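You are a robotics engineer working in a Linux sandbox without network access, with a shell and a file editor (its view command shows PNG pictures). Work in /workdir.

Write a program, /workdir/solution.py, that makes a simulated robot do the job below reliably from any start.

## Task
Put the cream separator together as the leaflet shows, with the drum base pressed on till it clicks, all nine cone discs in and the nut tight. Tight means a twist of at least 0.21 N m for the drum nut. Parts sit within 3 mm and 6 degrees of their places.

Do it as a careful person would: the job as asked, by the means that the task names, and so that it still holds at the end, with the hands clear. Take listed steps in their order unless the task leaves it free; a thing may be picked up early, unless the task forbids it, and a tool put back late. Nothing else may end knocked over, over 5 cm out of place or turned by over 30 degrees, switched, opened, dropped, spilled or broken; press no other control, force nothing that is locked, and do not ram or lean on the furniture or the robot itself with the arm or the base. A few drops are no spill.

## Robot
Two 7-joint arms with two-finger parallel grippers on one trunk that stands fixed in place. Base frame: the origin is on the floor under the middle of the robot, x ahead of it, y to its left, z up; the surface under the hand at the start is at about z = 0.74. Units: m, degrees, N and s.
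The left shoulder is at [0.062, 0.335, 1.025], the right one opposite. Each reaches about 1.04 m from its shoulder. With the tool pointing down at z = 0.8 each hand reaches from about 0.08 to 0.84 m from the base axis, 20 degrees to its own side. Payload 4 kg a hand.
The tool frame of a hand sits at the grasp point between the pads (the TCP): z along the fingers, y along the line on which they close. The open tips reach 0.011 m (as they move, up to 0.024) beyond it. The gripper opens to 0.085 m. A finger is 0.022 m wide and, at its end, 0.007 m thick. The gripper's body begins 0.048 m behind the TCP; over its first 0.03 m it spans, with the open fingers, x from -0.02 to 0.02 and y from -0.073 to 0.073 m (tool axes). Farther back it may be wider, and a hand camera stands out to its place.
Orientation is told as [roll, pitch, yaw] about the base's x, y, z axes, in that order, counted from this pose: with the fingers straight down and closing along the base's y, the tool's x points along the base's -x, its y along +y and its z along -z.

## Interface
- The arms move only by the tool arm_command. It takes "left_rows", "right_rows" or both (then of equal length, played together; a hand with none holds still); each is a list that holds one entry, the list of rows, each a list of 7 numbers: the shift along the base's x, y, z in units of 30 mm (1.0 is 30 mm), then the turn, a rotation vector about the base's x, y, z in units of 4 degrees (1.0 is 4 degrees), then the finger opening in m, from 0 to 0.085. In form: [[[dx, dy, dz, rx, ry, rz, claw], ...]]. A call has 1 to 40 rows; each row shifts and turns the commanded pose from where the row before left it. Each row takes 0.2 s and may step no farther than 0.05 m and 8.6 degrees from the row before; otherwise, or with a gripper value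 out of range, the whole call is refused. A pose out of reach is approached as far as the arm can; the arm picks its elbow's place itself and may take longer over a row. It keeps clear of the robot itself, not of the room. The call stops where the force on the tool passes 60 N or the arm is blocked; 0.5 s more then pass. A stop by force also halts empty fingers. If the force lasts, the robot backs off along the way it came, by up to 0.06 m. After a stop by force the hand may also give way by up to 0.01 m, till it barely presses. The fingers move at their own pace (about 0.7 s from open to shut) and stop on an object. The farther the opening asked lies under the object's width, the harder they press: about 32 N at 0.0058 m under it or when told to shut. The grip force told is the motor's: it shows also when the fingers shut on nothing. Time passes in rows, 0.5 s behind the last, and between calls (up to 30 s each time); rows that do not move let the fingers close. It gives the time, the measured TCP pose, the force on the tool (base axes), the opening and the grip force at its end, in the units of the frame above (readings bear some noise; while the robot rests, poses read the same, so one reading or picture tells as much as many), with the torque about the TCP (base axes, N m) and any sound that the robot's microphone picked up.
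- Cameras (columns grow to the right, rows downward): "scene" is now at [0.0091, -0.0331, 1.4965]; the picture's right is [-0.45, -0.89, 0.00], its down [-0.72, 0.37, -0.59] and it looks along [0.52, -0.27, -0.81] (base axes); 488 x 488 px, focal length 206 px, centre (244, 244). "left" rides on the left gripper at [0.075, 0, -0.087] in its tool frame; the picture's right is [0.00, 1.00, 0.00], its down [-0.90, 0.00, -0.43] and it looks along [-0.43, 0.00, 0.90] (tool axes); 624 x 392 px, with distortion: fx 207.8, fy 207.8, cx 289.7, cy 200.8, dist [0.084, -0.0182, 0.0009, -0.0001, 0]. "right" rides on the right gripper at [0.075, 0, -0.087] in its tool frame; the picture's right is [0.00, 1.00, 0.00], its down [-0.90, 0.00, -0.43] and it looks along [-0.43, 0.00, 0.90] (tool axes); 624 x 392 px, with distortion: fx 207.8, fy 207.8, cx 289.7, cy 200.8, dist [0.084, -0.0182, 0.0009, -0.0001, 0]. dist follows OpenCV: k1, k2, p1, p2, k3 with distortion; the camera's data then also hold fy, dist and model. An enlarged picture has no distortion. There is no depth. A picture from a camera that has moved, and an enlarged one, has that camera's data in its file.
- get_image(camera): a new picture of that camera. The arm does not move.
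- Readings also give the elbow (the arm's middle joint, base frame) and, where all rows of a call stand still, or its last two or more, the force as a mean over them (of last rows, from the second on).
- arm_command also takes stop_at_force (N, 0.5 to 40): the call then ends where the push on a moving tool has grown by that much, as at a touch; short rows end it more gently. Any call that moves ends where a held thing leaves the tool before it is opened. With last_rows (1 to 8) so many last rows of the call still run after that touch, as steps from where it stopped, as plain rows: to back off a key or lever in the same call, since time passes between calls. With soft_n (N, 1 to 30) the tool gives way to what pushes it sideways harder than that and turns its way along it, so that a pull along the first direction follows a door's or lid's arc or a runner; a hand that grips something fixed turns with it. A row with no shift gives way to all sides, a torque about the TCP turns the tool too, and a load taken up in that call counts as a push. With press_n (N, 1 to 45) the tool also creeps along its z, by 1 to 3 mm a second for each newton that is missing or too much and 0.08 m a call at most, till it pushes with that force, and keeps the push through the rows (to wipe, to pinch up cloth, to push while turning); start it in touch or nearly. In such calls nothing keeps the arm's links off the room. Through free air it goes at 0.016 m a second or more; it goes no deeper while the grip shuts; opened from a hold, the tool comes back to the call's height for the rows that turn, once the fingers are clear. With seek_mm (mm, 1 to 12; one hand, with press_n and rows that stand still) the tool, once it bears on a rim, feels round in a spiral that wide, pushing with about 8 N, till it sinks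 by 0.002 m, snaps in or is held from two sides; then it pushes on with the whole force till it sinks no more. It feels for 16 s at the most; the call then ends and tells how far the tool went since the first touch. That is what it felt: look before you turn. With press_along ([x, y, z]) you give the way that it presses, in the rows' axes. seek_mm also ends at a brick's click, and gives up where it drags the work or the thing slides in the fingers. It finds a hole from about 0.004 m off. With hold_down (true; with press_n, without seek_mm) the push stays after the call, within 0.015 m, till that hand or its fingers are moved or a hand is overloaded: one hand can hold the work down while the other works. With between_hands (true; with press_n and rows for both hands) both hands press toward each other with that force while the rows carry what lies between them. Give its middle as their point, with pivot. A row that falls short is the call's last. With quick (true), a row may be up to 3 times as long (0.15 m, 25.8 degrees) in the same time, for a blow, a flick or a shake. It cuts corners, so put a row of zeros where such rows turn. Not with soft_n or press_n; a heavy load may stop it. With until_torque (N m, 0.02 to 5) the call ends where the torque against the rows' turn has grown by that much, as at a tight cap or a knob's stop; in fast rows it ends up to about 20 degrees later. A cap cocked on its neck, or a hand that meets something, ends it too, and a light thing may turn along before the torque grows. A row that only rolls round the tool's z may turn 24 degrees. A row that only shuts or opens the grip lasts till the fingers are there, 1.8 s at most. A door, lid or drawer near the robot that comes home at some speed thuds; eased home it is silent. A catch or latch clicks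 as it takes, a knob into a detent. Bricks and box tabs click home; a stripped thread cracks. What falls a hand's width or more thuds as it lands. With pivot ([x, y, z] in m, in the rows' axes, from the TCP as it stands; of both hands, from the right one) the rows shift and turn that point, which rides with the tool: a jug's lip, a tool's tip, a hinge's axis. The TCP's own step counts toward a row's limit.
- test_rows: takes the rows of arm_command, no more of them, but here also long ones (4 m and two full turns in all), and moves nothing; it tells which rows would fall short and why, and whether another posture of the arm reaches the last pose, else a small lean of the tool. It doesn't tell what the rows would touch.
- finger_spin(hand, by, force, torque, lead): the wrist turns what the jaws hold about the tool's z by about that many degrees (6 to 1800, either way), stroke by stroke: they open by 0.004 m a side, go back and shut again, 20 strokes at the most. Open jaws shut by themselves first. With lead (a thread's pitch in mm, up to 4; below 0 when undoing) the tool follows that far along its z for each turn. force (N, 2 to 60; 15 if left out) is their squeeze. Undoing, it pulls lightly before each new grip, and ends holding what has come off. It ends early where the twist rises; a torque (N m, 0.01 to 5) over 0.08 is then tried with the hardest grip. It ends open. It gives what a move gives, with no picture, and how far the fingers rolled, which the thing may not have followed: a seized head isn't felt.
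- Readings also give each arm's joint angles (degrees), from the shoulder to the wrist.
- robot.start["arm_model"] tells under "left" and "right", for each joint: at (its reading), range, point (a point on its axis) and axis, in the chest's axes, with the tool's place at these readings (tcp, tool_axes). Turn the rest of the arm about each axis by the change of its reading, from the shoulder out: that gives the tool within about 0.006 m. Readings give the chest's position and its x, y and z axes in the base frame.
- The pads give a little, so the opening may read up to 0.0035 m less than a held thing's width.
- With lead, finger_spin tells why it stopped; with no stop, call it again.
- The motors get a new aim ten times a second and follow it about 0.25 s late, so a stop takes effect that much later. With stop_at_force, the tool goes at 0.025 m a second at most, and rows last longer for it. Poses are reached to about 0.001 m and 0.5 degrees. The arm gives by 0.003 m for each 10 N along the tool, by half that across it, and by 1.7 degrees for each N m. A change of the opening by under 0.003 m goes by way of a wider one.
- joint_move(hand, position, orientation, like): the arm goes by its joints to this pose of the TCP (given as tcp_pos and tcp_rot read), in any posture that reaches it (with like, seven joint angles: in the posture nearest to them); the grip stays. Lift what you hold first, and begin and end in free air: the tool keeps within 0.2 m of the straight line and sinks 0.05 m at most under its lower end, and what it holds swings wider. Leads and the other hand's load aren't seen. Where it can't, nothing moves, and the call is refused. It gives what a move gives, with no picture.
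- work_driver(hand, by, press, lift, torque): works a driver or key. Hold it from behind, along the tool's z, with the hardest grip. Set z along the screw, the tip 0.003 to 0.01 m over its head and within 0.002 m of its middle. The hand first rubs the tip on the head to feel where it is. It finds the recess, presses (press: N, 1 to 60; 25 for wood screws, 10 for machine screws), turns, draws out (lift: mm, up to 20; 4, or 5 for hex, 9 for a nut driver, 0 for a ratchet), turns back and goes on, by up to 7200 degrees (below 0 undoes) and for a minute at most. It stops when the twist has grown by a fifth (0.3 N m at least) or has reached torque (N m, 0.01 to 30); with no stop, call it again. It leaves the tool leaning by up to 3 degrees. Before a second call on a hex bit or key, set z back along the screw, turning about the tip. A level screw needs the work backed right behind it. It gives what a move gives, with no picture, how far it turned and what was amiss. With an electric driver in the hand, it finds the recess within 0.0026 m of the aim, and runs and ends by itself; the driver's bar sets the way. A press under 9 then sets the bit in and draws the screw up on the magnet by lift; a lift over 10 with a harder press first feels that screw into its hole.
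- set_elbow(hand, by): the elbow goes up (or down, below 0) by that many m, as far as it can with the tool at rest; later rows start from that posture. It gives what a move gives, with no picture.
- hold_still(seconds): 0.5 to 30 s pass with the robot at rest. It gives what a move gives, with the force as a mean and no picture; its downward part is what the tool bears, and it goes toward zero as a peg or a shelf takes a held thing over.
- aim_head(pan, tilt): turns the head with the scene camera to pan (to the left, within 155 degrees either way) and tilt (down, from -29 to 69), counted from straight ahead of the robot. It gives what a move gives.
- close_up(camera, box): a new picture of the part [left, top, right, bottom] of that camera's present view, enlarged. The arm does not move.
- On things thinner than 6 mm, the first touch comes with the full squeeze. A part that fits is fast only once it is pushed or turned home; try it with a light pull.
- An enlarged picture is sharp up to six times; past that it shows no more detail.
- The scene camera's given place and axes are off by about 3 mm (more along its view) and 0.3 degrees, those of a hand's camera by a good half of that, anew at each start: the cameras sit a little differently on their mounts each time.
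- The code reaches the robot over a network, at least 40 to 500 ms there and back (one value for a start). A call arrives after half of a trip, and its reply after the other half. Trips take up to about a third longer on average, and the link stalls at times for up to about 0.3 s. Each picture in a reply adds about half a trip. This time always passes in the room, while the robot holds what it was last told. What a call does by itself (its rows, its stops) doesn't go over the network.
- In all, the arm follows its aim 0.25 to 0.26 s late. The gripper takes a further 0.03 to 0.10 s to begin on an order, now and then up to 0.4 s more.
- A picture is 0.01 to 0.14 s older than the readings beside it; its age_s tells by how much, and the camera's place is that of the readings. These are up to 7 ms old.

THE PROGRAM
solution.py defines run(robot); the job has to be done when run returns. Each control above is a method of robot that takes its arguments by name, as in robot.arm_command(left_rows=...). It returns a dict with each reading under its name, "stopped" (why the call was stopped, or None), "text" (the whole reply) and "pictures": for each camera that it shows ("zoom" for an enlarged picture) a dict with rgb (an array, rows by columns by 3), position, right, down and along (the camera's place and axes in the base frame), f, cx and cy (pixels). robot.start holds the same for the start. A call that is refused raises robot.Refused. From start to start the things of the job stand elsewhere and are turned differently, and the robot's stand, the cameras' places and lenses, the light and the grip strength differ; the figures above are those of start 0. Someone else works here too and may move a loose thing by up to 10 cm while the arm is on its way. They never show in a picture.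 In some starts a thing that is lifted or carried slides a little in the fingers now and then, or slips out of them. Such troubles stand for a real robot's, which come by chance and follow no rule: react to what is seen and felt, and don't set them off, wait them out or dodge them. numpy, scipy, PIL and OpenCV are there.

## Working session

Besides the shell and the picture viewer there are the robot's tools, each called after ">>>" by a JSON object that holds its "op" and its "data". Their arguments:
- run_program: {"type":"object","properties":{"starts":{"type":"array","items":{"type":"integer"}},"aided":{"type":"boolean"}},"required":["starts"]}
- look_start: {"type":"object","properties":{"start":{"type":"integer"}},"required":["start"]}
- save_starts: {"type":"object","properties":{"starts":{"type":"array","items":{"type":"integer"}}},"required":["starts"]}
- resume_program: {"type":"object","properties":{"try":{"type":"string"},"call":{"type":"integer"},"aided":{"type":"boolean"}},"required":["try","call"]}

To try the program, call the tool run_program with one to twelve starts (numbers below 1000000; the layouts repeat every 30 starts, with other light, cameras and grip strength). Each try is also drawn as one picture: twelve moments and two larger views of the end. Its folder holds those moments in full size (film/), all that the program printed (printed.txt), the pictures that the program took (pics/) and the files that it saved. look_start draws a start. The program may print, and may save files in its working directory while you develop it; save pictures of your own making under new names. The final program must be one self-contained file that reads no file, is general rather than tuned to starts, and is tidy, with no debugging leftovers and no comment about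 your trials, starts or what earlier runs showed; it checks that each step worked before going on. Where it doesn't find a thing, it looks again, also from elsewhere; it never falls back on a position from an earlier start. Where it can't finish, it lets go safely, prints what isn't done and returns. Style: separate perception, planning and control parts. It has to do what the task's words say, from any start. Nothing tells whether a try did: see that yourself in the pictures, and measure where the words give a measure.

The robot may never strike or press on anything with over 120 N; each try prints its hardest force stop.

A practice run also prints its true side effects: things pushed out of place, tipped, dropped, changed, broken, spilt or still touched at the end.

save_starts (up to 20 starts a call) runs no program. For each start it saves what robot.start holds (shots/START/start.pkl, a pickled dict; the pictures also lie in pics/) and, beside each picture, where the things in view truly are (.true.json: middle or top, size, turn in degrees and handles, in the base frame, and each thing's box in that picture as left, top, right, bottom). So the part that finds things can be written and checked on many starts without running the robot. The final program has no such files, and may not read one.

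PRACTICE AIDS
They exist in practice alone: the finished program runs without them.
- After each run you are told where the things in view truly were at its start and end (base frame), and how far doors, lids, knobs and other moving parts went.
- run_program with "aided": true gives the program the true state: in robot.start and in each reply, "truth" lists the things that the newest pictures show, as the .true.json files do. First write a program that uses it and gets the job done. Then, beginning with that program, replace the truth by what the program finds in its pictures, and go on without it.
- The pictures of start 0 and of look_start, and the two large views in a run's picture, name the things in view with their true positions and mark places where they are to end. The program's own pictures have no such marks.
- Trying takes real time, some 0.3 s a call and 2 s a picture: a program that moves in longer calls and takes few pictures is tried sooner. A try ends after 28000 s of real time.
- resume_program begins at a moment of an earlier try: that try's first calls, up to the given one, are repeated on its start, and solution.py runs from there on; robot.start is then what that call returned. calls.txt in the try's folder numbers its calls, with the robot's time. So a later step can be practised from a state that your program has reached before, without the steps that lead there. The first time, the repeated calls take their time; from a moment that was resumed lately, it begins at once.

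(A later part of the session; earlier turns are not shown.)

>>> {"op": "run_program", "data": {"starts": [1]}}

```text
start 1: the program ran to its end; ended at 10 s after 13 calls; force stops 0; side effects: none; picture: runs/004_start1/film.png
truly, at the start (base frame, m): separator base middle [0.513, -0.141, 0.794], turned -92.0 degrees; sealing ring middle [0.372, 0.298, 0.759], turned -88.0 degrees; cone disc middle [0.457, 0.301, 0.771], turned -88.0 degrees; cone disc middle [0.46, 0.213, 0.771], turned -88.0 degrees; cone disc middle [0.463, 0.125, 0.771], turned -88.0 degrees; cone disc middle [0.542, 0.304, 0.771], turned -88.0 degrees; cone disc middle [0.545, 0.216, 0.771], turned -88.0 degrees; cone disc middle [0.548, 0.128, 0.771], turned -88.0 degrees; cone disc middle [0.627, 0.307, 0.771], turned -88.0 degrees; cone disc middle [0.631, 0.219, 0.771], turned -88.0 degrees; cone disc middle [0.634, 0.131, 0.771], turned -88.0 degrees; top disc middle [0.637, 0.043, 0.779], turned -88.0 degrees; drum hood middle [0.356, 0.031, 0.785], turned 146.0 degrees; milk spout middle [0.378, -0.322, 0.764], turned 68.0 degrees; cream spout middle [0.349, -0.557, 0.765], turned -143.0 degrees; float chamber middle [0.618, -0.593, 0.764], turned 35.0 degrees
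truly, at the end (base frame, m): separator base middle [0.513, -0.141, 0.794], turned -92.0 degrees; sealing ring middle [0.372, 0.298, 0.759], turned -88.0 degrees; cone disc middle [0.457, 0.301, 0.771], turned -88.0 degrees; cone disc middle [0.46, 0.213, 0.771], turned -88.0 degrees; cone disc middle [0.463, 0.125, 0.771], turned -88.0 degrees; cone disc middle [0.542, 0.304, 0.771], turned -88.0 degrees; cone disc middle [0.545, 0.216, 0.771], turned -88.0 degrees; cone disc middle [0.548, 0.128, 0.771], turned -88.0 degrees; cone disc middle [0.627, 0.307, 0.771], turned -88.0 degrees; cone disc middle [0.631, 0.219, 0.771], turned -88.0 degrees; cone disc middle [0.634, 0.131, 0.771], turned -88.0 degrees; top disc middle [0.637, 0.043, 0.779], turned -88.0 degrees; drum hood middle [0.356, 0.031, 0.785], turned 146.0 degrees; milk spout middle [0.378, -0.322, 0.764], turned 68.0 degrees; cream spout middle [0.349, -0.557, 0.765], turned -143.0 degrees; float chamber middle [0.618, -0.593, 0.764], turned 35.0 degrees
time: 1.9
left_tcp_pos: [0.4493, 0.3984, 1.0827]
left_tcp_rot: [-0.2, -0.2, -0.1]
left_force: [-0.4, -0.6, -0.3]
left_ft_torque: [0.01, -0.01, 0.02]
left_gripper_width: 0.0852
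left_grasp_force: 0.1
left_joint angles: [-57.1, 24.7, -70.8, 85.3, 23.2, 86.2, 166.6]
left_elbow: [0.1425, 0.4785, 1.4117]
right_tcp_pos: [0.4189, -0.19, 1.1048]
right_tcp_rot: [0.1, -0.1, 0.0]
right_force: [-0.3, -0.2, 0.5]
right_ft_torque: [-0.05, -0.03, 0.01]
right_gripper_width: 0.085
right_grasp_force: 0.1
right_joint angles: [-21.9, 17.7, -59.1, 83.5, 15.1, 87.3, 143.2]
right_elbow: [0.1723, -0.3834, 1.4283]
left joints allow a turn about the tool's z of: [40.0, -360.0]
chest position: [-0.0, 0.0, 1.0247]
chest axes: [[1.0, 0.0, 0.0], [0.0, 1.0, 0.0], [0.0, 0.0, 1.0]]
head pan, tilt: [-16.7, 62.3] []
time: 3.9
left_tcp_pos: [0.4495, 0.3985, 1.0824]
left_tcp_rot: [0.0, 0.0, 0.0]
left_force: [-0.9, -0.4, 0.0]
left_ft_torque: [-0.07, -0.02, 0.0]
left_gripper_width: 0.0852
left_grasp_force: 0.0
left_joint angles: [-56.8, 24.8, -70.6, 85.3, 23.4, 86.3, 166.4]
left_elbow: [0.1484, 0.4767, 1.4084]
right_tcp_pos: [0.6196, -0.1297, 0.9975]
right_tcp_rot: [-0.2, -14.9, -0.2]
right_force: [0.8, 0.7, -0.4]
right_ft_torque: [-0.03, 0.01, 0.02]
right_gripper_width: 0.085
right_grasp_force: 0.1
right_joint angles: [-1.7, 38.8, -46.4, 73.7, 38.7, 68.2, 133.1]
right_elbow: [0.3204, -0.347, 1.3568]
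right joints allow a turn about the tool's z of: [360.0, -50.0]
chest position: [-0.0, 0.0, 1.0247]
chest axes: [[1.0, 0.0001, 0.0], [-0.0001, 1.0, 0.0], [0.0, 0.0, 1.0]]
head pan, tilt: [-16.7, 62.3] []
time: 8.3
left_tcp_pos: [0.4496, 0.3984, 1.0823]
left_tcp_rot: [0.0, 0.0, 0.0]
left_force: [-0.3, -0.6, -0.2]
left_ft_torque: [0.0, 0.03, -0.02]
left_gripper_width: 0.0852
left_grasp_force: 0.0
left_joint angles: [-56.7, 24.8, -70.6, 85.2, 23.4, 86.3, 166.4]
left_elbow: [0.1484, 0.4767, 1.4084]
right_tcp_pos: [0.4495, -0.4511, 1.1056]
right_tcp_rot: [0.3, 0.1, 0.1]
right_force: [0.2, -0.2, -0.2]
right_ft_torque: [0.0, -0.05, 0.02]
right_gripper_width: 0.085
right_grasp_force: 0.1
right_joint angles: [-62.4, 28.1, -74.2, 79.0, 26.7, 92.5, 171.5]
right_elbow: [0.1381, -0.5047, 1.3977]
chest position: [-0.0, 0.0, 1.0247]
chest axes: [[1.0, 0.0, 0.0], [0.0, 1.0, 0.0], [0.0, 0.0, 1.0]]
head pan, tilt: [-8.1, 40.0] []
```

```bash
cd /workdir; ls runs/004_start1/pics; cat runs/004_start1/calls.txt; cat > dev/mont.py <<'EOF'
import sys, cv2, numpy as np
def mont(files, out, cols=3, scale=1.0):
    ims=[cv2.imread(f) if isinstance(f,str) else f for f in files]
    ims=[cv2.resize(i,None,fx=scale,fy=scale,interpolation=cv2.INTER_AREA if scale<1 else cv2.INTER_CUBIC) for i in ims]
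    h=max(i.shape[0] for i in ims); w=max(i.shape[1] for i in ims)
    rows=(len(ims)+cols-1)//cols
    M=np.zeros((rows*h,cols*w,3),np.uint8)
    for k,i in enumerate(ims):
        M[k//cols*h:k//cols*h+i.shape[0],k%cols*w:k%cols*w+i.shape[1]]=i
        if isinstance(files[k],str): cv2.putText(M,files[k].split('/')[-1][:-4],(k%cols*w+3,k//cols*h+14),0,0.45,(0,0,255),1)
    cv2.imwrite(out,M)
if __name__=='__main__':
    mont(sys.argv[4:],sys.argv[1],int(sys.argv[2]),float(sys.argv[3]))
EOF
mkdir -p v; p=runs/004_start1/pics; python3 dev/mont.py v/a.png 3 1 $(ls $p/*zoom.png | sed -n '1p;3p;5p') $(ls $p/*zoom.png | sed -n '2p;4p;6p')
```

```text
000_left.json
000_left.png
000_right.json
000_right.png
000_scene.json
000_scene.png
003_right.json
003_right.png
007_scene.json
007_scene.png
008_zoom.json
008_zoom.png
009_zoom.json
009_zoom.png
010_zoom.json
010_zoom.png
011_zoom.json
011_zoom.png
012_zoom.json
012_zoom.png
013_zoom.json
013_zoom.png
014_zoom.json
014_zoom.png
1 1.9 s arm_command
2 3.9 s arm_command
3 4.0 s get_image
4 6.9 s arm_command
5 8.3 s aim_head
6 8.4 s get_image
7 8.7 s close_up
8 8.9 s close_up
9 9.2 s close_up
10 9.4 s close_up
11 9.6 s close_up
12 9.9 s close_up
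13 10.1 s close_up
```

View /workdir/v/a.png

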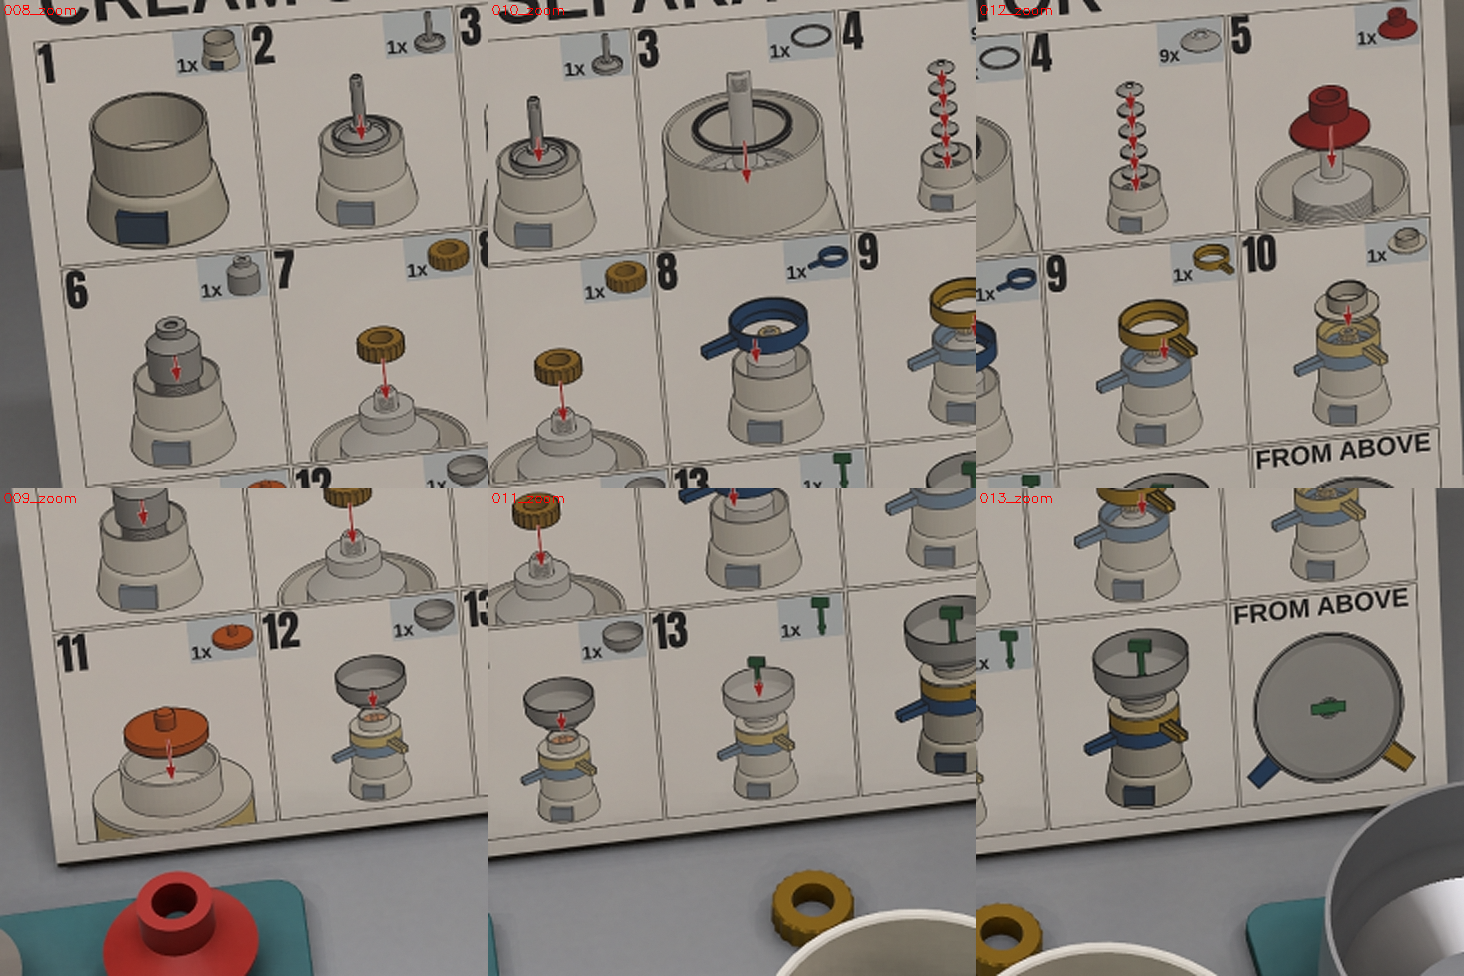

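```bash
cd /workdir; python3 - <<'EOF'
import pickle, cv2, numpy as np, json, sys
sys.path.insert(0,'dev')
from mont import mont
def proj(pic,P):
    v=P-pic['position']; z=v@pic['along']; x=v@pic['right']/z; y=v@pic['down']/z
    if 'dist' in pic:
        k1,k2,p1,p2,k3=pic['dist']; r2=x*x+y*y; m=1+k1*r2+k2*r2*r2
        x,y=x*m+2*p1*x*y+p2*(r2+2*x*x),y*m+p1*(r2+2*y*y)+2*p2*x*y
    return pic['cx']+pic['f']*x, pic['cy']+pic.get('fy',pic['f'])*y
ims=[]
for s in range(20):
    S=pickle.load(open(f'shots/{s}/start.pkl','rb'))
    T=json.load(open(f'shots/{s}/pics/000_scene.true.json'))['things']
    names={}
    for c in ('scene','left','right'):
        for t in json.load(open(f'shots/{s}/pics/000_{c}.true.json'))['things']:
            names[(t['name'],tuple(t['centre']))]=t
    b=[t for t in names.values() if t['name']=='separator base'][0]
    print(s,'head',S['head pan, tilt'],'L',S['left_tcp_pos'],'R',S['right_tcp_pos'],'base',b['centre'],b['yaw'],b['foot_top_z'], sorted(set(n for n,_ in names))  if s==0 else len(names))
    xs=np.arange(1.0,0.15,-0.0025); ys=np.arange(0.65,-0.9,-0.0025)
    X,Y=np.meshgrid(xs,ys,indexing='ij')
    P=np.stack([X,Y,np.full_like(X,0.76)],-1)
    pic=S['pictures']['scene']; u,v=proj(pic,P)
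    im=cv2.remap(pic['rgb'],u.astype('f'),v.astype('f'),cv2.INTER_CUBIC)[...,::-1].copy()
    cv2.putText(im,str(s),(5,20),0,0.7,(0,0,255),2)
    ims.append(im)
mont(ims[:10],'v/a.png',2); mont(ims[10:],'v/b.png',2)
EOF
```

```text
0 head [-26.9, 54.1] L [0.5394, 0.0645, 1.1128] R [0.4371, -0.3229, 1.0662] base [0.488, -0.28, 0.794] -85.0 [0.74, 0.849] ['cone disc', 'cream spout', 'drum hood', 'float chamber', 'milk spout', 'sealing ring', 'separator base', 'top disc']
1 head [-16.7, 62.3] L [0.5081, 0.1932, 1.0445] R [0.4188, -0.1899, 1.1048] base [0.513, -0.141, 0.794] -92.0 [0.74, 0.849] 16
2 head [-30.9, 59.2] L [0.542, 0.0373, 1.101] R [0.451, -0.3034, 1.0567] base [0.405, -0.282, 0.794] -88.0 [0.74, 0.849] 16
3 head [-21.9, 55.7] L [0.432, 0.1576, 1.0914] R [0.4652, -0.2809, 1.0529] base [0.608, -0.281, 0.794] -90.0 [0.74, 0.849] 16
4 head [-14.8, 54.4] L [0.5172, 0.1662, 1.0408] R [0.4046, -0.2183, 1.0931] base [0.552, -0.232, 0.794] -90.0 [0.74, 0.849] 16
5 head [-23.5, 58.3] L [0.5103, 0.1866, 1.0233] R [0.5009, -0.2107, 1.0335] base [0.52, -0.232, 0.794] -91.0 [0.74, 0.849] 16
6 head [-17.2, 52.4] L [0.4066, 0.2146, 1.1063] R [0.5167, -0.1675, 1.0321] base [0.598, -0.127, 0.794] -88.0 [0.74, 0.849] 16
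7 head [-24.5, 55.6] L [0.4312, 0.16, 1.1043] R [0.5002, -0.2128, 1.0323] base [0.502, -0.224, 0.794] -90.0 [0.74, 0.849] 16
8 head [-20.4, 52.3] L [0.4209, 0.185, 1.0864] R [0.4317, -0.159, 1.0869] base [0.582, -0.231, 0.794] -88.0 [0.74, 0.849] 16
9 head [-11.9, 54.1] L [0.4257, 0.3383, 1.0694] R [0.4561, -0.0594, 1.0208] base [0.559, -0.08, 0.794] -92.0 [0.74, 0.849] 16
10 head [-15.0, 61.9] L [0.4857, 0.244, 1.0349] R [0.428, -0.168, 1.0693] base [0.564, -0.125, 0.794] -93.0 [0.74, 0.849] 16
11 head [-25.5, 50.6] L [0.4449, 0.116, 1.0656] R [0.4484, -0.3072, 1.1042] base [0.569, -0.285, 0.794] -97.0 [0.74, 0.849] 16
12 head [-21.5, 55.9] L [0.4883, 0.2385, 1.0373] R [0.5132, -0.2624, 1.0237] base [0.414, -0.177, 0.794] 6.0 [0.74, 0.849] 16
13 head [-12.7, 58.0] L [0.4681, 0.2761, 1.0301] R [0.4386, -0.1375, 1.1018] base [0.489, -0.082, 0.794] -98.0 [0.74, 0.849] 16
14 head [-23.6, 56.4] L [0.5404, 0.0575, 1.0706] R [0.4599, -0.4584, 1.0551] base [0.458, -0.28, 0.794] -92.0 [0.74, 0.849] 16
15 head [-25.4, 59.0] L [0.4539, 0.0745, 1.0864] R [0.4891, -0.4088, 1.0917] base [0.467, -0.292, 0.794] -90.0 [0.74, 0.849] 16
16 head [-17.4, 57.2] L [0.4359, 0.1462, 1.1087] R [0.494, -0.2264, 1.0379] base [0.552, -0.182, 0.794] -90.0 [0.74, 0.849] 16
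17 head [-13.5, 54.8] L [0.5003, 0.4015, 1.0849] R [0.4465, -0.1092, 1.1074] base [0.506, -0.071, 0.794] -91.0 [0.74, 0.849] 16
18 head [-30.9, 55.8] L [0.535, 0.0949, 1.0173] R [0.5635, -0.416, 1.0082] base [0.497, -0.275, 0.794] -87.0 [0.74, 0.849] 16
19 head [-11.3, 54.1] L [0.4088, 0.2103, 1.1057] R [0.4999, -0.2131, 1.0206] base [0.502, -0.132, 0.794] -90.0 [0.74, 0.849] 16
```

View /workdir/v/a.png

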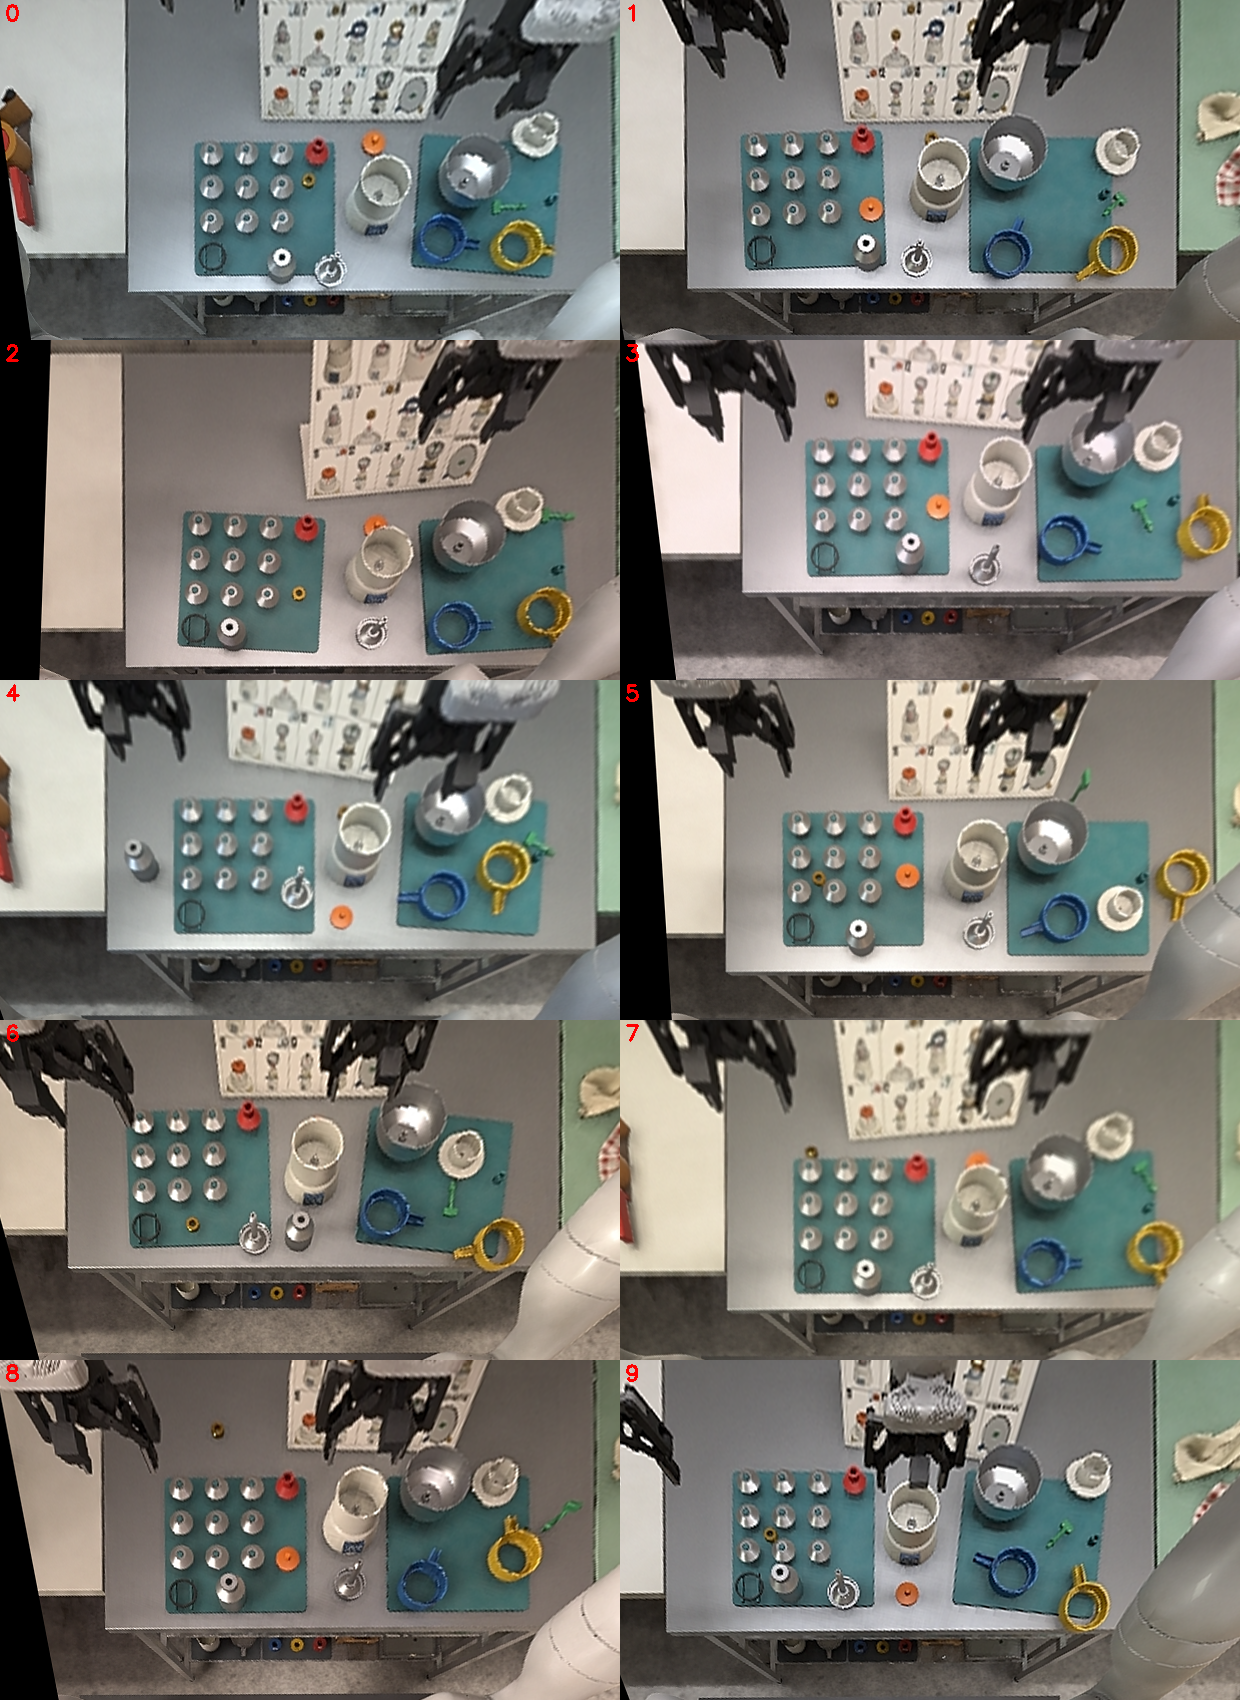

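View /workdir/v/b.png

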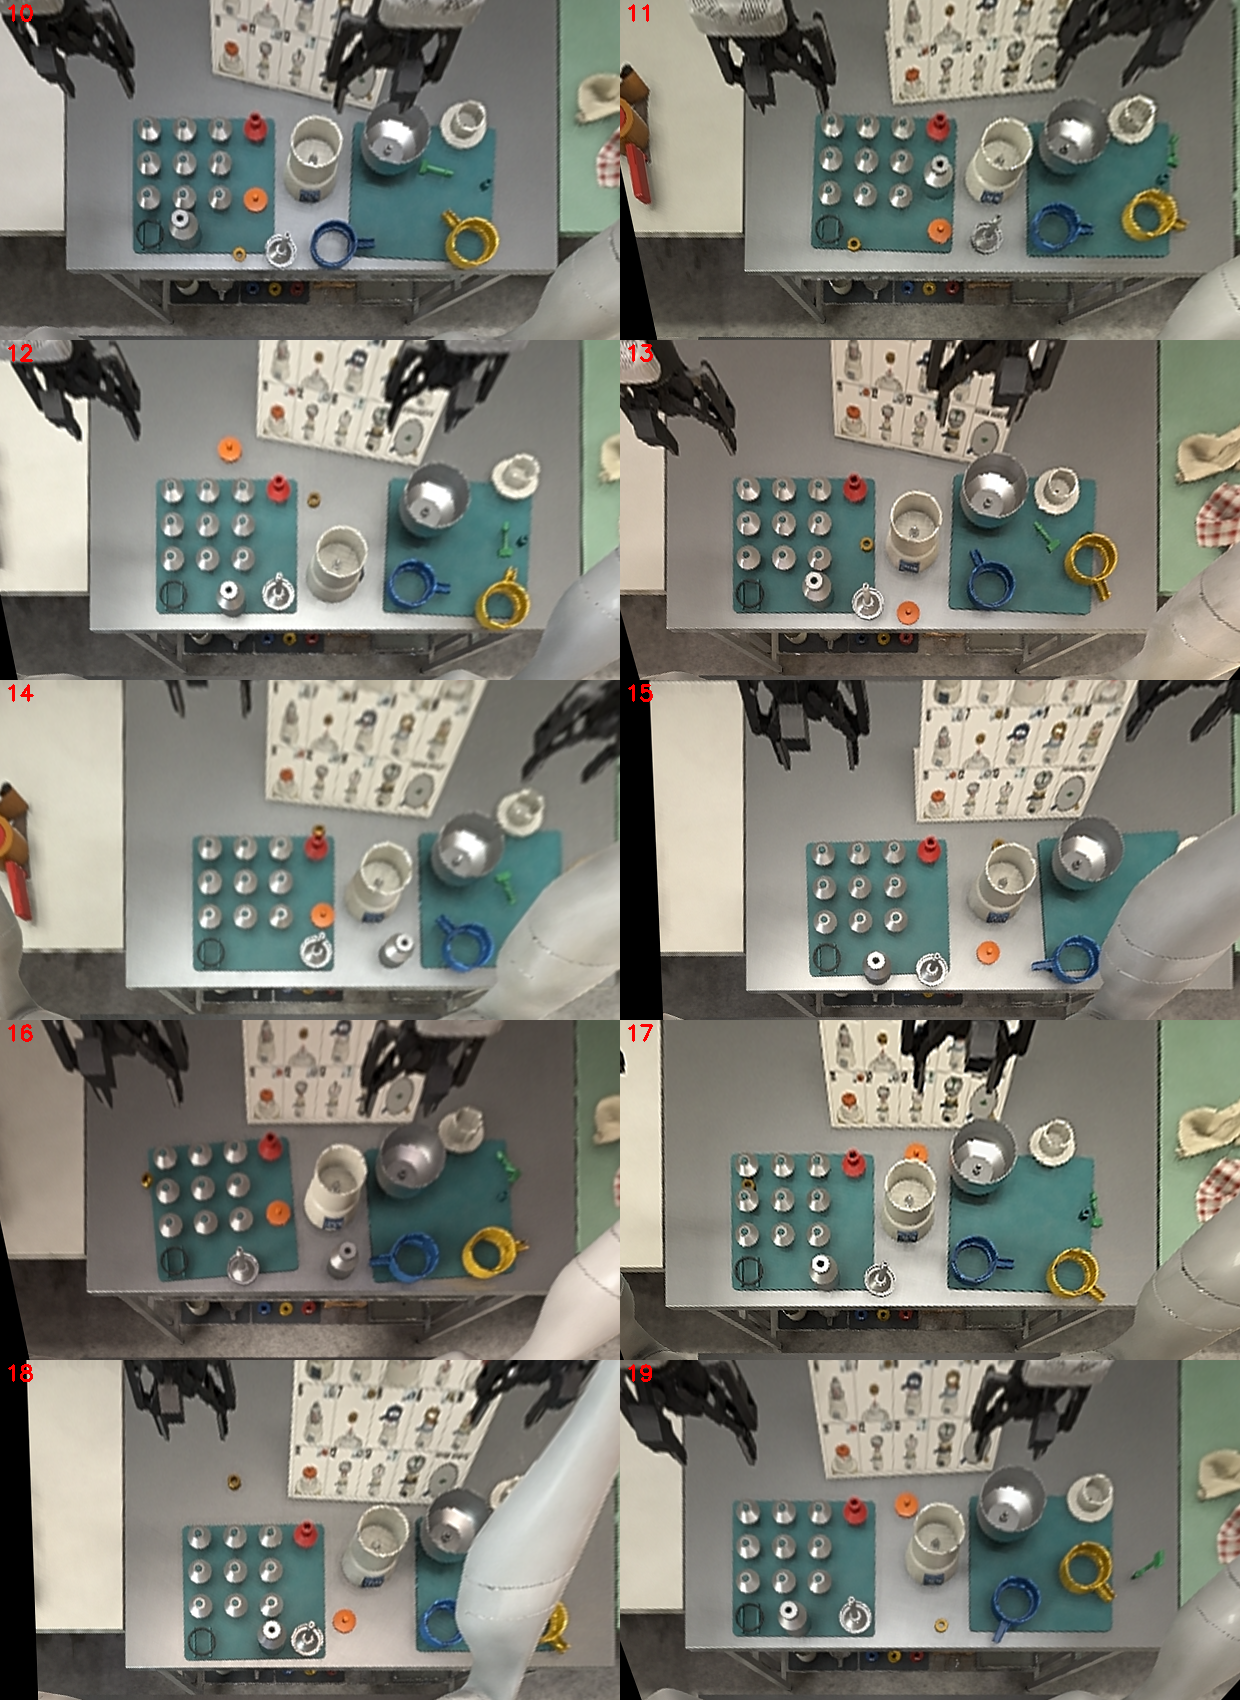

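```bash
cd /workdir; cat > dev/lib0.py <<'EOF'
import numpy as np, cv2, time, pickle
from scipy.spatial.transform import Rotation as Rot
np.set_printoptions(precision=4, suppress=True, linewidth=160)
R0 = np.diag([-1.0, 1.0, -1.0])
def rpy(r, p, y):
    return Rot.from_euler('xyz', [r, p, y], degrees=True).as_matrix()
def proj(pic, P):
    v = np.asarray(P) - pic['position']; z = v @ pic['along']; x = v @ pic['right'] / z; y = v @ pic['down'] / z
    if pic.get('dist') is not None:
        k1, k2, p1, p2, k3 = pic['dist']; r2 = x * x + y * y; m = 1 + k1 * r2 + k2 * r2 * r2 + k3 * r2 ** 3
        x, y = x * m + 2 * p1 * x * y + p2 * (r2 + 2 * x * x), y * m + p1 * (r2 + 2 * y * y) + 2 * p2 * x * y
    return np.stack([pic['cx'] + pic['f'] * x, pic['cy'] + pic.get('fy', pic['f']) * y], -1)
class Bot:
    def __init__(s, robot):
        s.r = robot; s.last = robot.start; s.log = []
        s.grip = {h: min(0.085, robot.start[h + '_gripper_width']) for h in ('left', 'right')}
        s.cp = {h: s.pos(h) for h in s.grip}; s.cR = {h: s.rot(h) for h in s.grip}
        s.mount = {}; s.lens = {}
        for h in s.grip:
            if h not in robot.start['pictures']: pic = s.call('get_image', camera=h)['pictures'][h]
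            else: pic = robot.start['pictures'][h]
            s.lens[h] = pic
            R = s.rot(h)
            s.mount[h] = (R.T @ (pic['position'] - s.pos(h)), R.T @ np.stack([pic['right'], pic['down'], pic['along']], 1))
    def pos(s, h): return np.array(s.last[h + '_tcp_pos'], float)
    def rot(s, h): return rpy(*s.last[h + '_tcp_rot'])
    def cam(s, h):
        t, M = s.mount[h]; R = s.rot(h); A = R @ M
        return dict(s.lens[h], position=s.pos(h) + R @ t, right=A[:, 0], down=A[:, 1], along=A[:, 2])
    def call(s, name, **k):
        r = getattr(s.r, name)(**k)
        if 'left_tcp_pos' in r: s.last = r
        return r
    def sync(s, h):
        s.cp[h], s.cR[h] = s.pos(h), s.rot(h)
    def move(s, h, p=None, R=None, g=None, step=0.04, turn=8.0, extra=1, **k):
        p0, Ra = s.cp[h], s.cR[h]
        p = p0 if p is None else np.array(p, float)
        R = Ra if R is None else R
        if g is not None: s.grip[h] = g
        d = p - p0; w = np.degrees(Rot.from_matrix(R @ Ra.T).as_rotvec())
        n = int(max(1, np.ceil(np.linalg.norm(d) / step), np.ceil(np.linalg.norm(w) / turn)))
        rows = [[*(d / n / 0.03), *(w / n / 4), s.grip[h]]] * n + [[0, 0, 0, 0, 0, 0, s.grip[h]]] * extra
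        rows = [[float(v) for v in r] for r in rows]
        for i in range(0, len(rows), 40):
            r = s.call('arm_command', **{h + '_rows': [rows[i:i + 40]]}, **k)
            if r['stopped']: break
        s.cp[h], s.cR[h] = p, R
        if r['stopped'] or np.linalg.norm(s.pos(h) - p) > 0.01: print('STOP', r['stopped'], p, s.pos(h), r['text'].split('head pan')[-1]); s.sync(h)
        return r
    def err(s, h):
        return (s.pos(h) - s.cp[h]) * 1000, np.degrees(Rot.from_matrix(s.rot(h) @ s.cR[h].T).as_rotvec())
    def zoom(s, h, P, radius, tag='', pic=None):
        pic = pic or s.cam(h)
        u, w = proj(pic, P); H, W = pic['rgb'].shape[:2]
        hv = radius / np.linalg.norm(np.array(P) - pic['position']) * pic['f'] * 1.15; half = hv * W / H
        r = s.call('close_up', camera=h, box=[int(max(0, u - half)), int(max(0, w - hv)), int(min(W, u + half)), int(min(H, w + hv))])
        z = dict(r['pictures']['zoom']); z['tag'] = tag; z['hand'] = h
        if h != 'scene': z['tcp'] = s.pos(h); z['R'] = s.rot(h)
        s.log.append(z)
        return z
    def view(s, h, P, yaw, pitch, dist, radius, tag='', off=12):
        R = rpy(0, pitch, yaw); t, M = s.mount[h]; A = R @ M
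        ray = A @ np.array([0, -np.sin(np.radians(off)), np.cos(np.radians(off))])
        s.move(h, np.array(P) - dist * ray - R @ t, R, extra=2)
        print(tag, s.pos(h), *s.err(h), s.last[h + '_joint angles'])
        return s.zoom(h, P, radius, tag)
    def save(s, name='log.pkl'):
        pickle.dump(s.log, open(name, 'wb'))
EOF
cat > dev/e1.py <<'EOF'
def run(robot):
    b = Bot(robot)
    for h in ('left', 'right'): print(b.mount[h], {k: v for k, v in b.lens[h].items() if k != 'rgb'})
    b.move('left', [0.45, 0.45, 1.08]); print(b.err('left'))
    for d in ([0, 0, -0.1], [0, 0, 0], [0, 0, 0.001], [0, 0, 0.001], [0, 0, -0.001], [0.001, 0, 0], [0.001, 0, 0], [0, 0.001, 0], [0, 0, 0.02], [0, 0, -0.02], [0.1, 0, 0], [0, 0, 0], [0, 0, 0.1]):
        b.move('left', b.cp['left'] + d); print(d, *b.err('left'), b.last['time'])
    print(b.call('hold_still', seconds=3)['text']); print(*b.err('left'))
    parts = [('base', [0.513, -0.141, 0.80], 0.085, 0.30), ('drum', [0.35, -0.09, 0.775], 0.055, 0.27), ('hood', [0.356, 0.031, 0.785], 0.055, 0.27), ('milk', [0.378, -0.322, 0.764], 0.09, 0.27),
             ('bowl', [0.56, -0.31, 0.78], 0.10, 0.30), ('chamber', [0.618, -0.593, 0.764], 0.065, 0.26), ('plug', [0.48, -0.58, 0.755], 0.06, 0.25)]
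    for name, P, rad, dist in parts:
        for yaw, pitch in ((0, 0), (60, -25), (-30, -25)):
            b.view('right', P, yaw, pitch, dist, rad, name)
    b.move('right', [0.45, -0.5, 1.08], rpy(0, 0, 0))
    parts = [('nut', [0.63, -0.125, 0.747], 0.03, 0.30), ('float', [0.47, 0.02, 0.755], 0.04, 0.24), ('top', [0.637, 0.043, 0.775], 0.04, 0.24), ('disc', [0.457, 0.301, 0.765], 0.04, 0.2), ('ring', [0.372, 0.298, 0.755], 0.05, 0.2)]
    for name, P, rad, dist in parts:
        for yaw, pitch in ((0, 5), (-70, -25), (20, -25)):
            b.view('left', P, yaw, pitch, dist, rad, name)
    b.save()
EOF
cat dev/lib0.py dev/e1.py > solution.py
```

```text
(no output)
```

>>> {"op": "run_program", "data": {"starts": [1], "aided": true}}

```text
start 1: the program ran to its end; ended at 133 s after 88 calls; force stops 0; side effects: none; picture: runs/005_start1/film.png
truly, at the start (base frame, m): separator base middle [0.513, -0.141, 0.794], turned -92.0 degrees; sealing ring middle [0.372, 0.298, 0.759], turned -88.0 degrees; cone disc middle [0.457, 0.301, 0.771], turned -88.0 degrees; cone disc middle [0.46, 0.213, 0.771], turned -88.0 degrees; cone disc middle [0.463, 0.125, 0.771], turned -88.0 degrees; cone disc middle [0.542, 0.304, 0.771], turned -88.0 degrees; cone disc middle [0.545, 0.216, 0.771], turned -88.0 degrees; cone disc middle [0.548, 0.128, 0.771], turned -88.0 degrees; cone disc middle [0.627, 0.307, 0.771], turned -88.0 degrees; cone disc middle [0.631, 0.219, 0.771], turned -88.0 degrees; cone disc middle [0.634, 0.131, 0.771], turned -88.0 degrees; top disc middle [0.637, 0.043, 0.779], turned -88.0 degrees; drum hood middle [0.356, 0.031, 0.785], turned 146.0 degrees; milk spout middle [0.378, -0.322, 0.764], turned 68.0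 degrees; cream spout middle [0.349, -0.557, 0.765], turned -143.0 degrees; float chamber middle [0.618, -0.593, 0.764], turned 35.0 degrees
truly, at the end (base frame, m): separator base middle [0.513, -0.141, 0.794], turned -92.0 degrees; sealing ring middle [0.372, 0.298, 0.759], turned -88.0 degrees; cone disc middle [0.457, 0.301, 0.771], turned -88.0 degrees; cone disc middle [0.46, 0.213, 0.771], turned -88.0 degrees; cone disc middle [0.463, 0.125, 0.771], turned -88.0 degrees; cone disc middle [0.542, 0.304, 0.771], turned -88.0 degrees; cone disc middle [0.545, 0.216, 0.771], turned -88.0 degrees; cone disc middle [0.548, 0.128, 0.771], turned -88.0 degrees; cone disc middle [0.627, 0.307, 0.771], turned -88.0 degrees; cone disc middle [0.631, 0.219, 0.771], turned -88.0 degrees; cone disc middle [0.634, 0.131, 0.771], turned -88.0 degrees; top disc middle [0.637, 0.043, 0.779], turned -88.0 degrees; drum hood middle [0.356, 0.031, 0.785], turned 146.0 degrees; milk spout middle [0.378, -0.322, 0.764], turned 68.0 degrees; cream spout middle [0.349, -0.557, 0.765], turned -143.0 degrees; float chamber middle [0.618, -0.593, 0.764], turned 35.0 degrees
0, -102.5, 101.8, 95.1, 89.2, 111.5]
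plug [ 0.4973 -0.5786  0.9108] [-0.0513  1.3127  0.2766] [0.5 0.  0. ] [-65.5, 73.5, -100.8, 84.9, 73.8, 101.6, 157.4]
STOP None [ 0.4549 -0.6233  0.9033] [ 0.483  -0.5931  0.9082] , tilt: [-16.7, 62.3]
plug [ 0.483  -0.5931  0.9082] [0. 0. 0.] [0. 0. 0.] [-66.2, 90.8, -126.0, 89.7, 88.3, 117.5, 175.2]
plug [ 0.4371 -0.5553  0.9053] [ 0.3589 -0.3763  2.015 ] [-0.2069  0.004  -0.0847] [-79.9, 71.7, -107.2, 124.4, 89.8, 87.9, 102.2]
STOP None [ 0.6523 -0.125   0.9496] [ 0.6332 -0.0195  0.9713] , tilt: [-16.7, 62.3]
nut [ 0.6332 -0.0195  0.9713] [0. 0. 0.] [0. 0. 0.] [30.3, 70.1, -50.5, 1.3, 47.9, 112.4, 147.9]
nut [ 0.5989 -0.0487  0.9346] [-3.0483 -0.7798  0.9784] [-0.0936 -0.3241  0.6273] [0.0, 84.3, -115.2, 73.9, 94.0, 90.7, 175.2]
nut [ 0.5521 -0.1551  0.9349] [-0.8202 -2.0483  1.2784] [-0.0851 -0.0311  0.1577] [35.5, 72.4, -86.4, 46.5, 99.9, 103.8, 82.3]
float [0.5013 0.0211 0.8987] [0.1693 1.0377 0.4062] [ 0.  -0.1  0. ] [2.7, 73.5, -94.8, 72.7, 70.6, 100.3, 101.8]
float [0.4548 0.0611 0.8953] [ 0.0253 -0.9132  0.6386] [-0.031   0.0852 -0.0423] [-19.7, 82.4, -110.3, 112.9, 85.6, 82.8, 154.1]
float [0.4287 0.0032 0.8944] [ 0.7132 -1.5747 -0.2614] [-0.3568 -0.3431 -0.1121] [14.4, 64.0, -85.9, 100.9, 83.8, 98.5, 47.5]
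top [0.6694 0.0425 0.9192] [ 1.2693 -0.5623  0.9062] [-0.2989 -0.0005  0.2261] [17.9, 74.6, -89.2, 16.2, 81.6, 108.4, 144.2]
top [0.6284 0.0791 0.9154] [ 6.6253 -5.9132  0.7386] [2.2448 3.4793 8.9482] [-13.6, 84.7, -113.4, 77.4, 89.1, 92.4, 175.4]
top [0.6023 0.0214 0.9151] [ 7.3132 -6.3747  0.4386] [-3.6029  2.0768  8.8671] [8.0, 70.8, -89.5, 72.8, 92.8, 100.0, 71.8]
STOP None [0.494  0.3011 0.8687] [0.5029 0.2931 0.8698] , tilt: [-16.7, 62.3]
disc [0.5029 0.2931 0.8698] [0. 0. 0.] [0. 0. 0.] [-32.7, 74.0, -94.8, 91.2, 67.2, 99.5, 109.9]
disc [0.4501 0.3182 0.8728] [-0.2257 -1.4355 -0.5546] [1.2333 1.4842 3.6905] [-43.1, 106.2, -138.7, 118.2, 82.9, 116.8, 175.3]
disc [0.4388 0.293  0.8727] [ 0.4355 -1.3257 -0.6546] [-1.2852  0.9909  3.6294] [-33.3, 69.0, -101.8, 131.9, 86.8, 96.8, 56.7]
ring [0.4086 0.2976 0.8576] [-0.4349 -0.5019 -1.135 ] [0.9411 1.7306 3.4977] [-38.8, 77.5, -102.7, 112.2, 67.0, 98.9, 99.8]
ring [0.3655 0.3166 0.8631] [ 0.1743 -0.0355 -0.2546] [1.2445 1.1916 3.7127] [-57.6, 96.9, -126.8, 132.8, 72.8, 98.2, 168.7]
STOP None [0.3534 0.2913 0.8634] [0.3605 0.3065 0.863 ] , tilt: [-16.7, 62.3]
ring [0.3605 0.3065 0.863 ] [0. 0. 0.] [0. 0. 0.] [-63.4, 66.0, -106.0, 145.0, 83.0, 65.4, 120.6]
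```

```bash
cd /workdir; head -64 runs/005_start1/printed.txt | cut -c1-260 | grep -v -e force -e torque -e chest; ls runs/005_start1
```

```text
(array([-0.0745, -0.0003,  0.0879]), array([[ 0.0005,  0.9026,  0.4303],
       [ 1.    , -0.001 ,  0.0008],
       [ 0.0012,  0.4303, -0.9026]])) {'position': array([0.4336, 0.1929, 1.1324]), 'right': array([0.0005, 1.    , 0.0012]), 'down': array([ 0.9026, -0.001 ,  0.4303]), 'along': array([ 0.4303,  0.0008, -0.9026]), 'f': 207.8, 'cx': 289.7, 'cy': 200.8, 'fy': 2
(array([-0.0754, -0.0002,  0.0876]), array([[ 0.0012,  0.9031,  0.4295],
       [ 1.    , -0.0016,  0.0003],
       [ 0.001 ,  0.4295, -0.9031]])) {'position': array([ 0.3432, -0.1903,  1.1923]), 'right': array([0.0012, 1.    , 0.0027]), 'down': array([ 0.9023, -0.0023,  0.4311]), 'along': array([ 0.4311,  0.0019, -0.9023]), 'f': 207.8, 'cx': 289.7, 'cy': 200.8, 'fy'
(array([-1.9,  0.8,  3.5]), array([-0.1   , -0.1   , -0.0001]))
[0, 0, -0.1] [ 1.1 -0.7  0.6] [0. 0. 0.] 3.7
[0, 0, 0] [ 1.2 -0.8  0.9] [0. 0. 0.] 4.8
[0, 0, 0.001] [ 1.1 -0.8 -0.2] [0. 0. 0.] 5.8
[0, 0, 0.001] [ 0.4 -0.5  0.2] [0. 0. 0.] 6.9
[0, 0, -0.001] [ 0.6  0.3 -0.1] [0. 0. 0.] 8.0
[0.001, 0, 0] [ 0.7  0.1 -0. ] [0. 0. 0.] 9.0
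[0.001, 0, 0] [ 0.8 -0.3 -0.1] [0. 0. 0.] 10.1
[0, 0.001, 0] [ 0.8 -0.1 -0.3] [0. 0. 0.] 11.2
[0, 0, 0.02] [-0.4  0.1  0.4] [0. 0. 0.] 12.2
[0, 0, -0.02] [-1.1  0.6  0.1] [0. 0. 0.] 13.3
[0.1, 0, 0] [ 0.4 -1.3 -0.5] [0.  0.1 0. ] 14.8
[0, 0, 0] [ 0.5 -1.1 -0.3] [0. 0. 0.] 15.8
[0, 0, 0.1] [0.7 1.7 0.8] [ 0.  -0.1  0. ] 17.3
time: 20.9
left_tcp_pos: [0.5526, 0.4529, 1.0816]
left_tcp_rot: [0.0, 0.0, 0.0]
left_gripper_width: 0.0852
left_joint angles: [-44.4, 42.3, -71.3, 62.5, 40.2, 98.6, 166.2]
left_elbow: [0.2543, 0.5339, 1.3401]
right_tcp_pos: [0.4188, -0.19, 1.1048]
right_tcp_rot: [0.1, -0.1, 0.0]
right_gripper_width: 0.085
right_joint angles: [-21.8, 17.7, -59.1, 83.5, 15.1, 87.2, 143.2]
right_elbow: [0.1727, -0.3834, 1.4255]
head pan, tilt: [-16.7, 62.3]
[0.6 1.9 0.6] [0. 0. 0.]
base [ 0.5182 -0.1413  1.0049] [-0.5321 -0.3553  0.7455] [ 0.  -0.1  0. ] [-6.0, 36.0, -51.1, 77.2, 27.7, 79.5, 135.5]
base [ 0.4738 -0.2103  0.9866] [ 1.3901  0.8935 -0.8493] [-0.1319 -0.0286  0.0578] [-50.0, 57.4, -104.5, 109.6, 56.6, 66.3, 175.6]
base [ 0.443  -0.101   0.9866] [ 0.1935 -0.5901 -0.8493] [ 0.1789  0.1274 -0.2579] [7.0, 29.0, -58.9, 101.1, 52.2, 73.6, 66.5]
drum [ 0.3623 -0.0916  0.9493] [-0.4036 -1.6745 -0.6758] [0.2 0.  0. ] [-10.4, 38.4, -77.4, 104.6, 40.0, 70.6, 100.9]
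drum [ 0.3187 -0.1441  0.9384] [-0.0182 -0.0673 -0.5507] [ 0.0829 -0.2568  0.0152] [-44.0, 49.5, -111.1, 136.5, 65.0, 53.7, 138.2]
drum [ 0.2956 -0.0593  0.9383] [-0.3673 -0.5818 -0.6507] [-0.0785  0.0452  0.0577] [28.5, 27.7, -56.8, 113.2, 48.6, 72.1, 41.1]
hood [0.3692 0.0306 0.9585] [ 0.4964 -0.4745 -1.4758] [ 0.1    -0.0001 -0.1   ] [11.8, 45.7, -71.3, 86.6, 43.6, 79.1, 93.9]
hood [ 0.3244 -0.0244  0.9484] [-0.3182 -1.3673 -0.5507] [-0.0452 -0.0785  0.0577] [-16.7, 44.6, -97.7, 125.0, 68.8, 54.1, 126.1]
hood [0.302  0.0626 0.9494] [0.0327 0.3182 0.4493] [0.05   0.0866 0.    ] [42.7, 40.2, -53.4, 90.3, 52.1, 85.1, 42.3]
milk [ 0.3915 -0.3234  0.9388] [ 0.7964 -1.4745 -0.1758] [0.  0.1 0. ] [-54.4, 44.3, -91.8, 114.3, 46.5, 74.1, 125.7]
milk [ 0.3475 -0.3769  0.9275] [ 0.7818 -0.8673 -0.4507] [-0.004  -0.2069 -0.0847] [-72.3, 88.1, -132.3, 128.3, 61.5, 95.5, 175.4]
STOP None [ 0.324  -0.2907  0.928 ] [ 0.3334 -0.3238  0.9302] , tilt: [-16.7, 62.3]
milk [ 0.3334 -0.3238  0.9302] [0. 0. 0.] [0. 0. 0.] [-89.7, 29.8, -115.9, 144.9, 61.5, 40.4, 113.7]
bowl [ 0.5661 -0.3102  0.9832] [ 0.3679 -0.2553 -0.9545] [-0.2    -0.0002  0.1   ] [-31.7, 48.1, -72.3, 77.0, 45.5, 86.1, 143.2]
STOP None [ 0.5194 -0.3802  0.9674] [ 0.5249 -0.371   0.9683] , tilt: [-16.7, 62.3]
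bowl [ 0.5249 -0.371   0.9683] [0. 0. 0.] [0. 0. 0.] [-44.0, 92.3, -139.9, 99.0, 83.9, 117.5, 175.1]
bowl [ 0.4896 -0.2678  0.9686] [-0.2065  1.6099  1.1507] [-0.0496 -0.0868  0.5   ] [-30.1, 57.0, -102.2, 113.0, 77.9, 97.8, 65.8]
chamber [ 0.6316 -0.5904  0.9291] [-1.4275  2.5191 -0.1496] [ 0.3002 -0.0995  0.2003] [-45.5, 75.1, -100.4, 50.0, 84.6, 107.2, 173.5]
STOP None [ 0.5898 -0.6416  0.9201] [ 0.6298 -0.593   0.9293] , tilt: [-16.7, 62.3]
chamber [ 0.6298 -0.593   0.9293] [0. 0. 0.] [0. 0. 0.] [-45.7, 77.8, -107.3, 51.2, 90.4, 110.1, 175.4]
chamber [ 0.5696 -0.5634  0.9192] [ 0.2458  1.421  -0.9179] [ 0.135  -0.3092  0.0273] [-64.9, 74.0, -102.5, 101.8, 95.1, 89.2, 111.5]
calls.txt
film
film.png
log.pkl
pics
printed.txt
solution.py
```

```bash
cd /workdir; python3 - <<'EOF'
import pickle, sys, numpy as np, cv2
sys.path.insert(0,'dev')
from lib0 import *
from mont import mont
L=pickle.load(open('runs/005_start1/log.pkl','rb'))
for h in ('right','left'):
    T=[];W=[]
    for z in L:
        if z['hand']!=h: continue
        R=z['R']; t=R.T@(z['position']-z['tcp']); M=R.T@np.stack([z['right'],z['down'],z['along']],1)
        M0=np.array([[0,0.9024,0.431],[1,0,0],[0,0.431,-0.9024]])
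        T.append(t*1000);W.append(np.degrees(Rot.from_matrix(M@M0.T).as_rotvec()))
    print(h,np.mean(T,0),np.std(T,0),np.mean(W,0),np.std(W,0))
print({k:v for k,v in L[0].items() if k!='rgb'},L[0]['rgb'].shape)
ims=[z['rgb'][:,92:532,::-1] for z in L]
mont(ims[:12],'v/a.png',3,0.9);mont(ims[12:24],'v/b.png',3,0.9);mont(ims[24:],'v/c.png',3,0.9)
EOF
```

```text
right [-75.4887  -0.1767  87.5365] [0.2487 0.466  0.1817] [ 0.0483  0.0491 -0.0506] [0.0351 0.0655 0.0322]
left [-74.5512  -0.1395  87.6127] [0.214  0.3583 0.2241] [ 0.0498  0.076  -0.0422] [0.0502 0.0547 0.0383]
{'position': array([ 0.4424, -0.1417,  1.0921]), 'right': array([0.0011, 1.    , 0.0022]), 'down': array([ 0.9023, -0.0019,  0.431 ]), 'along': array([ 0.4311,  0.0015, -0.9023]), 'f': 603.8, 'cx': 312.5, 'cy': 320.9, 'age_s': 0.121, 'tag': 'base', 'hand': 'right', 'tcp': array([ 0.5182, -0.1413,  1.0049]), 'R': array([[ 1.    , -0.    , -0.0017],
       [ 0.    ,  1.    , -0.    ],
       [ 0.0017,  0.    ,  1.    ]])} (388, 624, 3)
```

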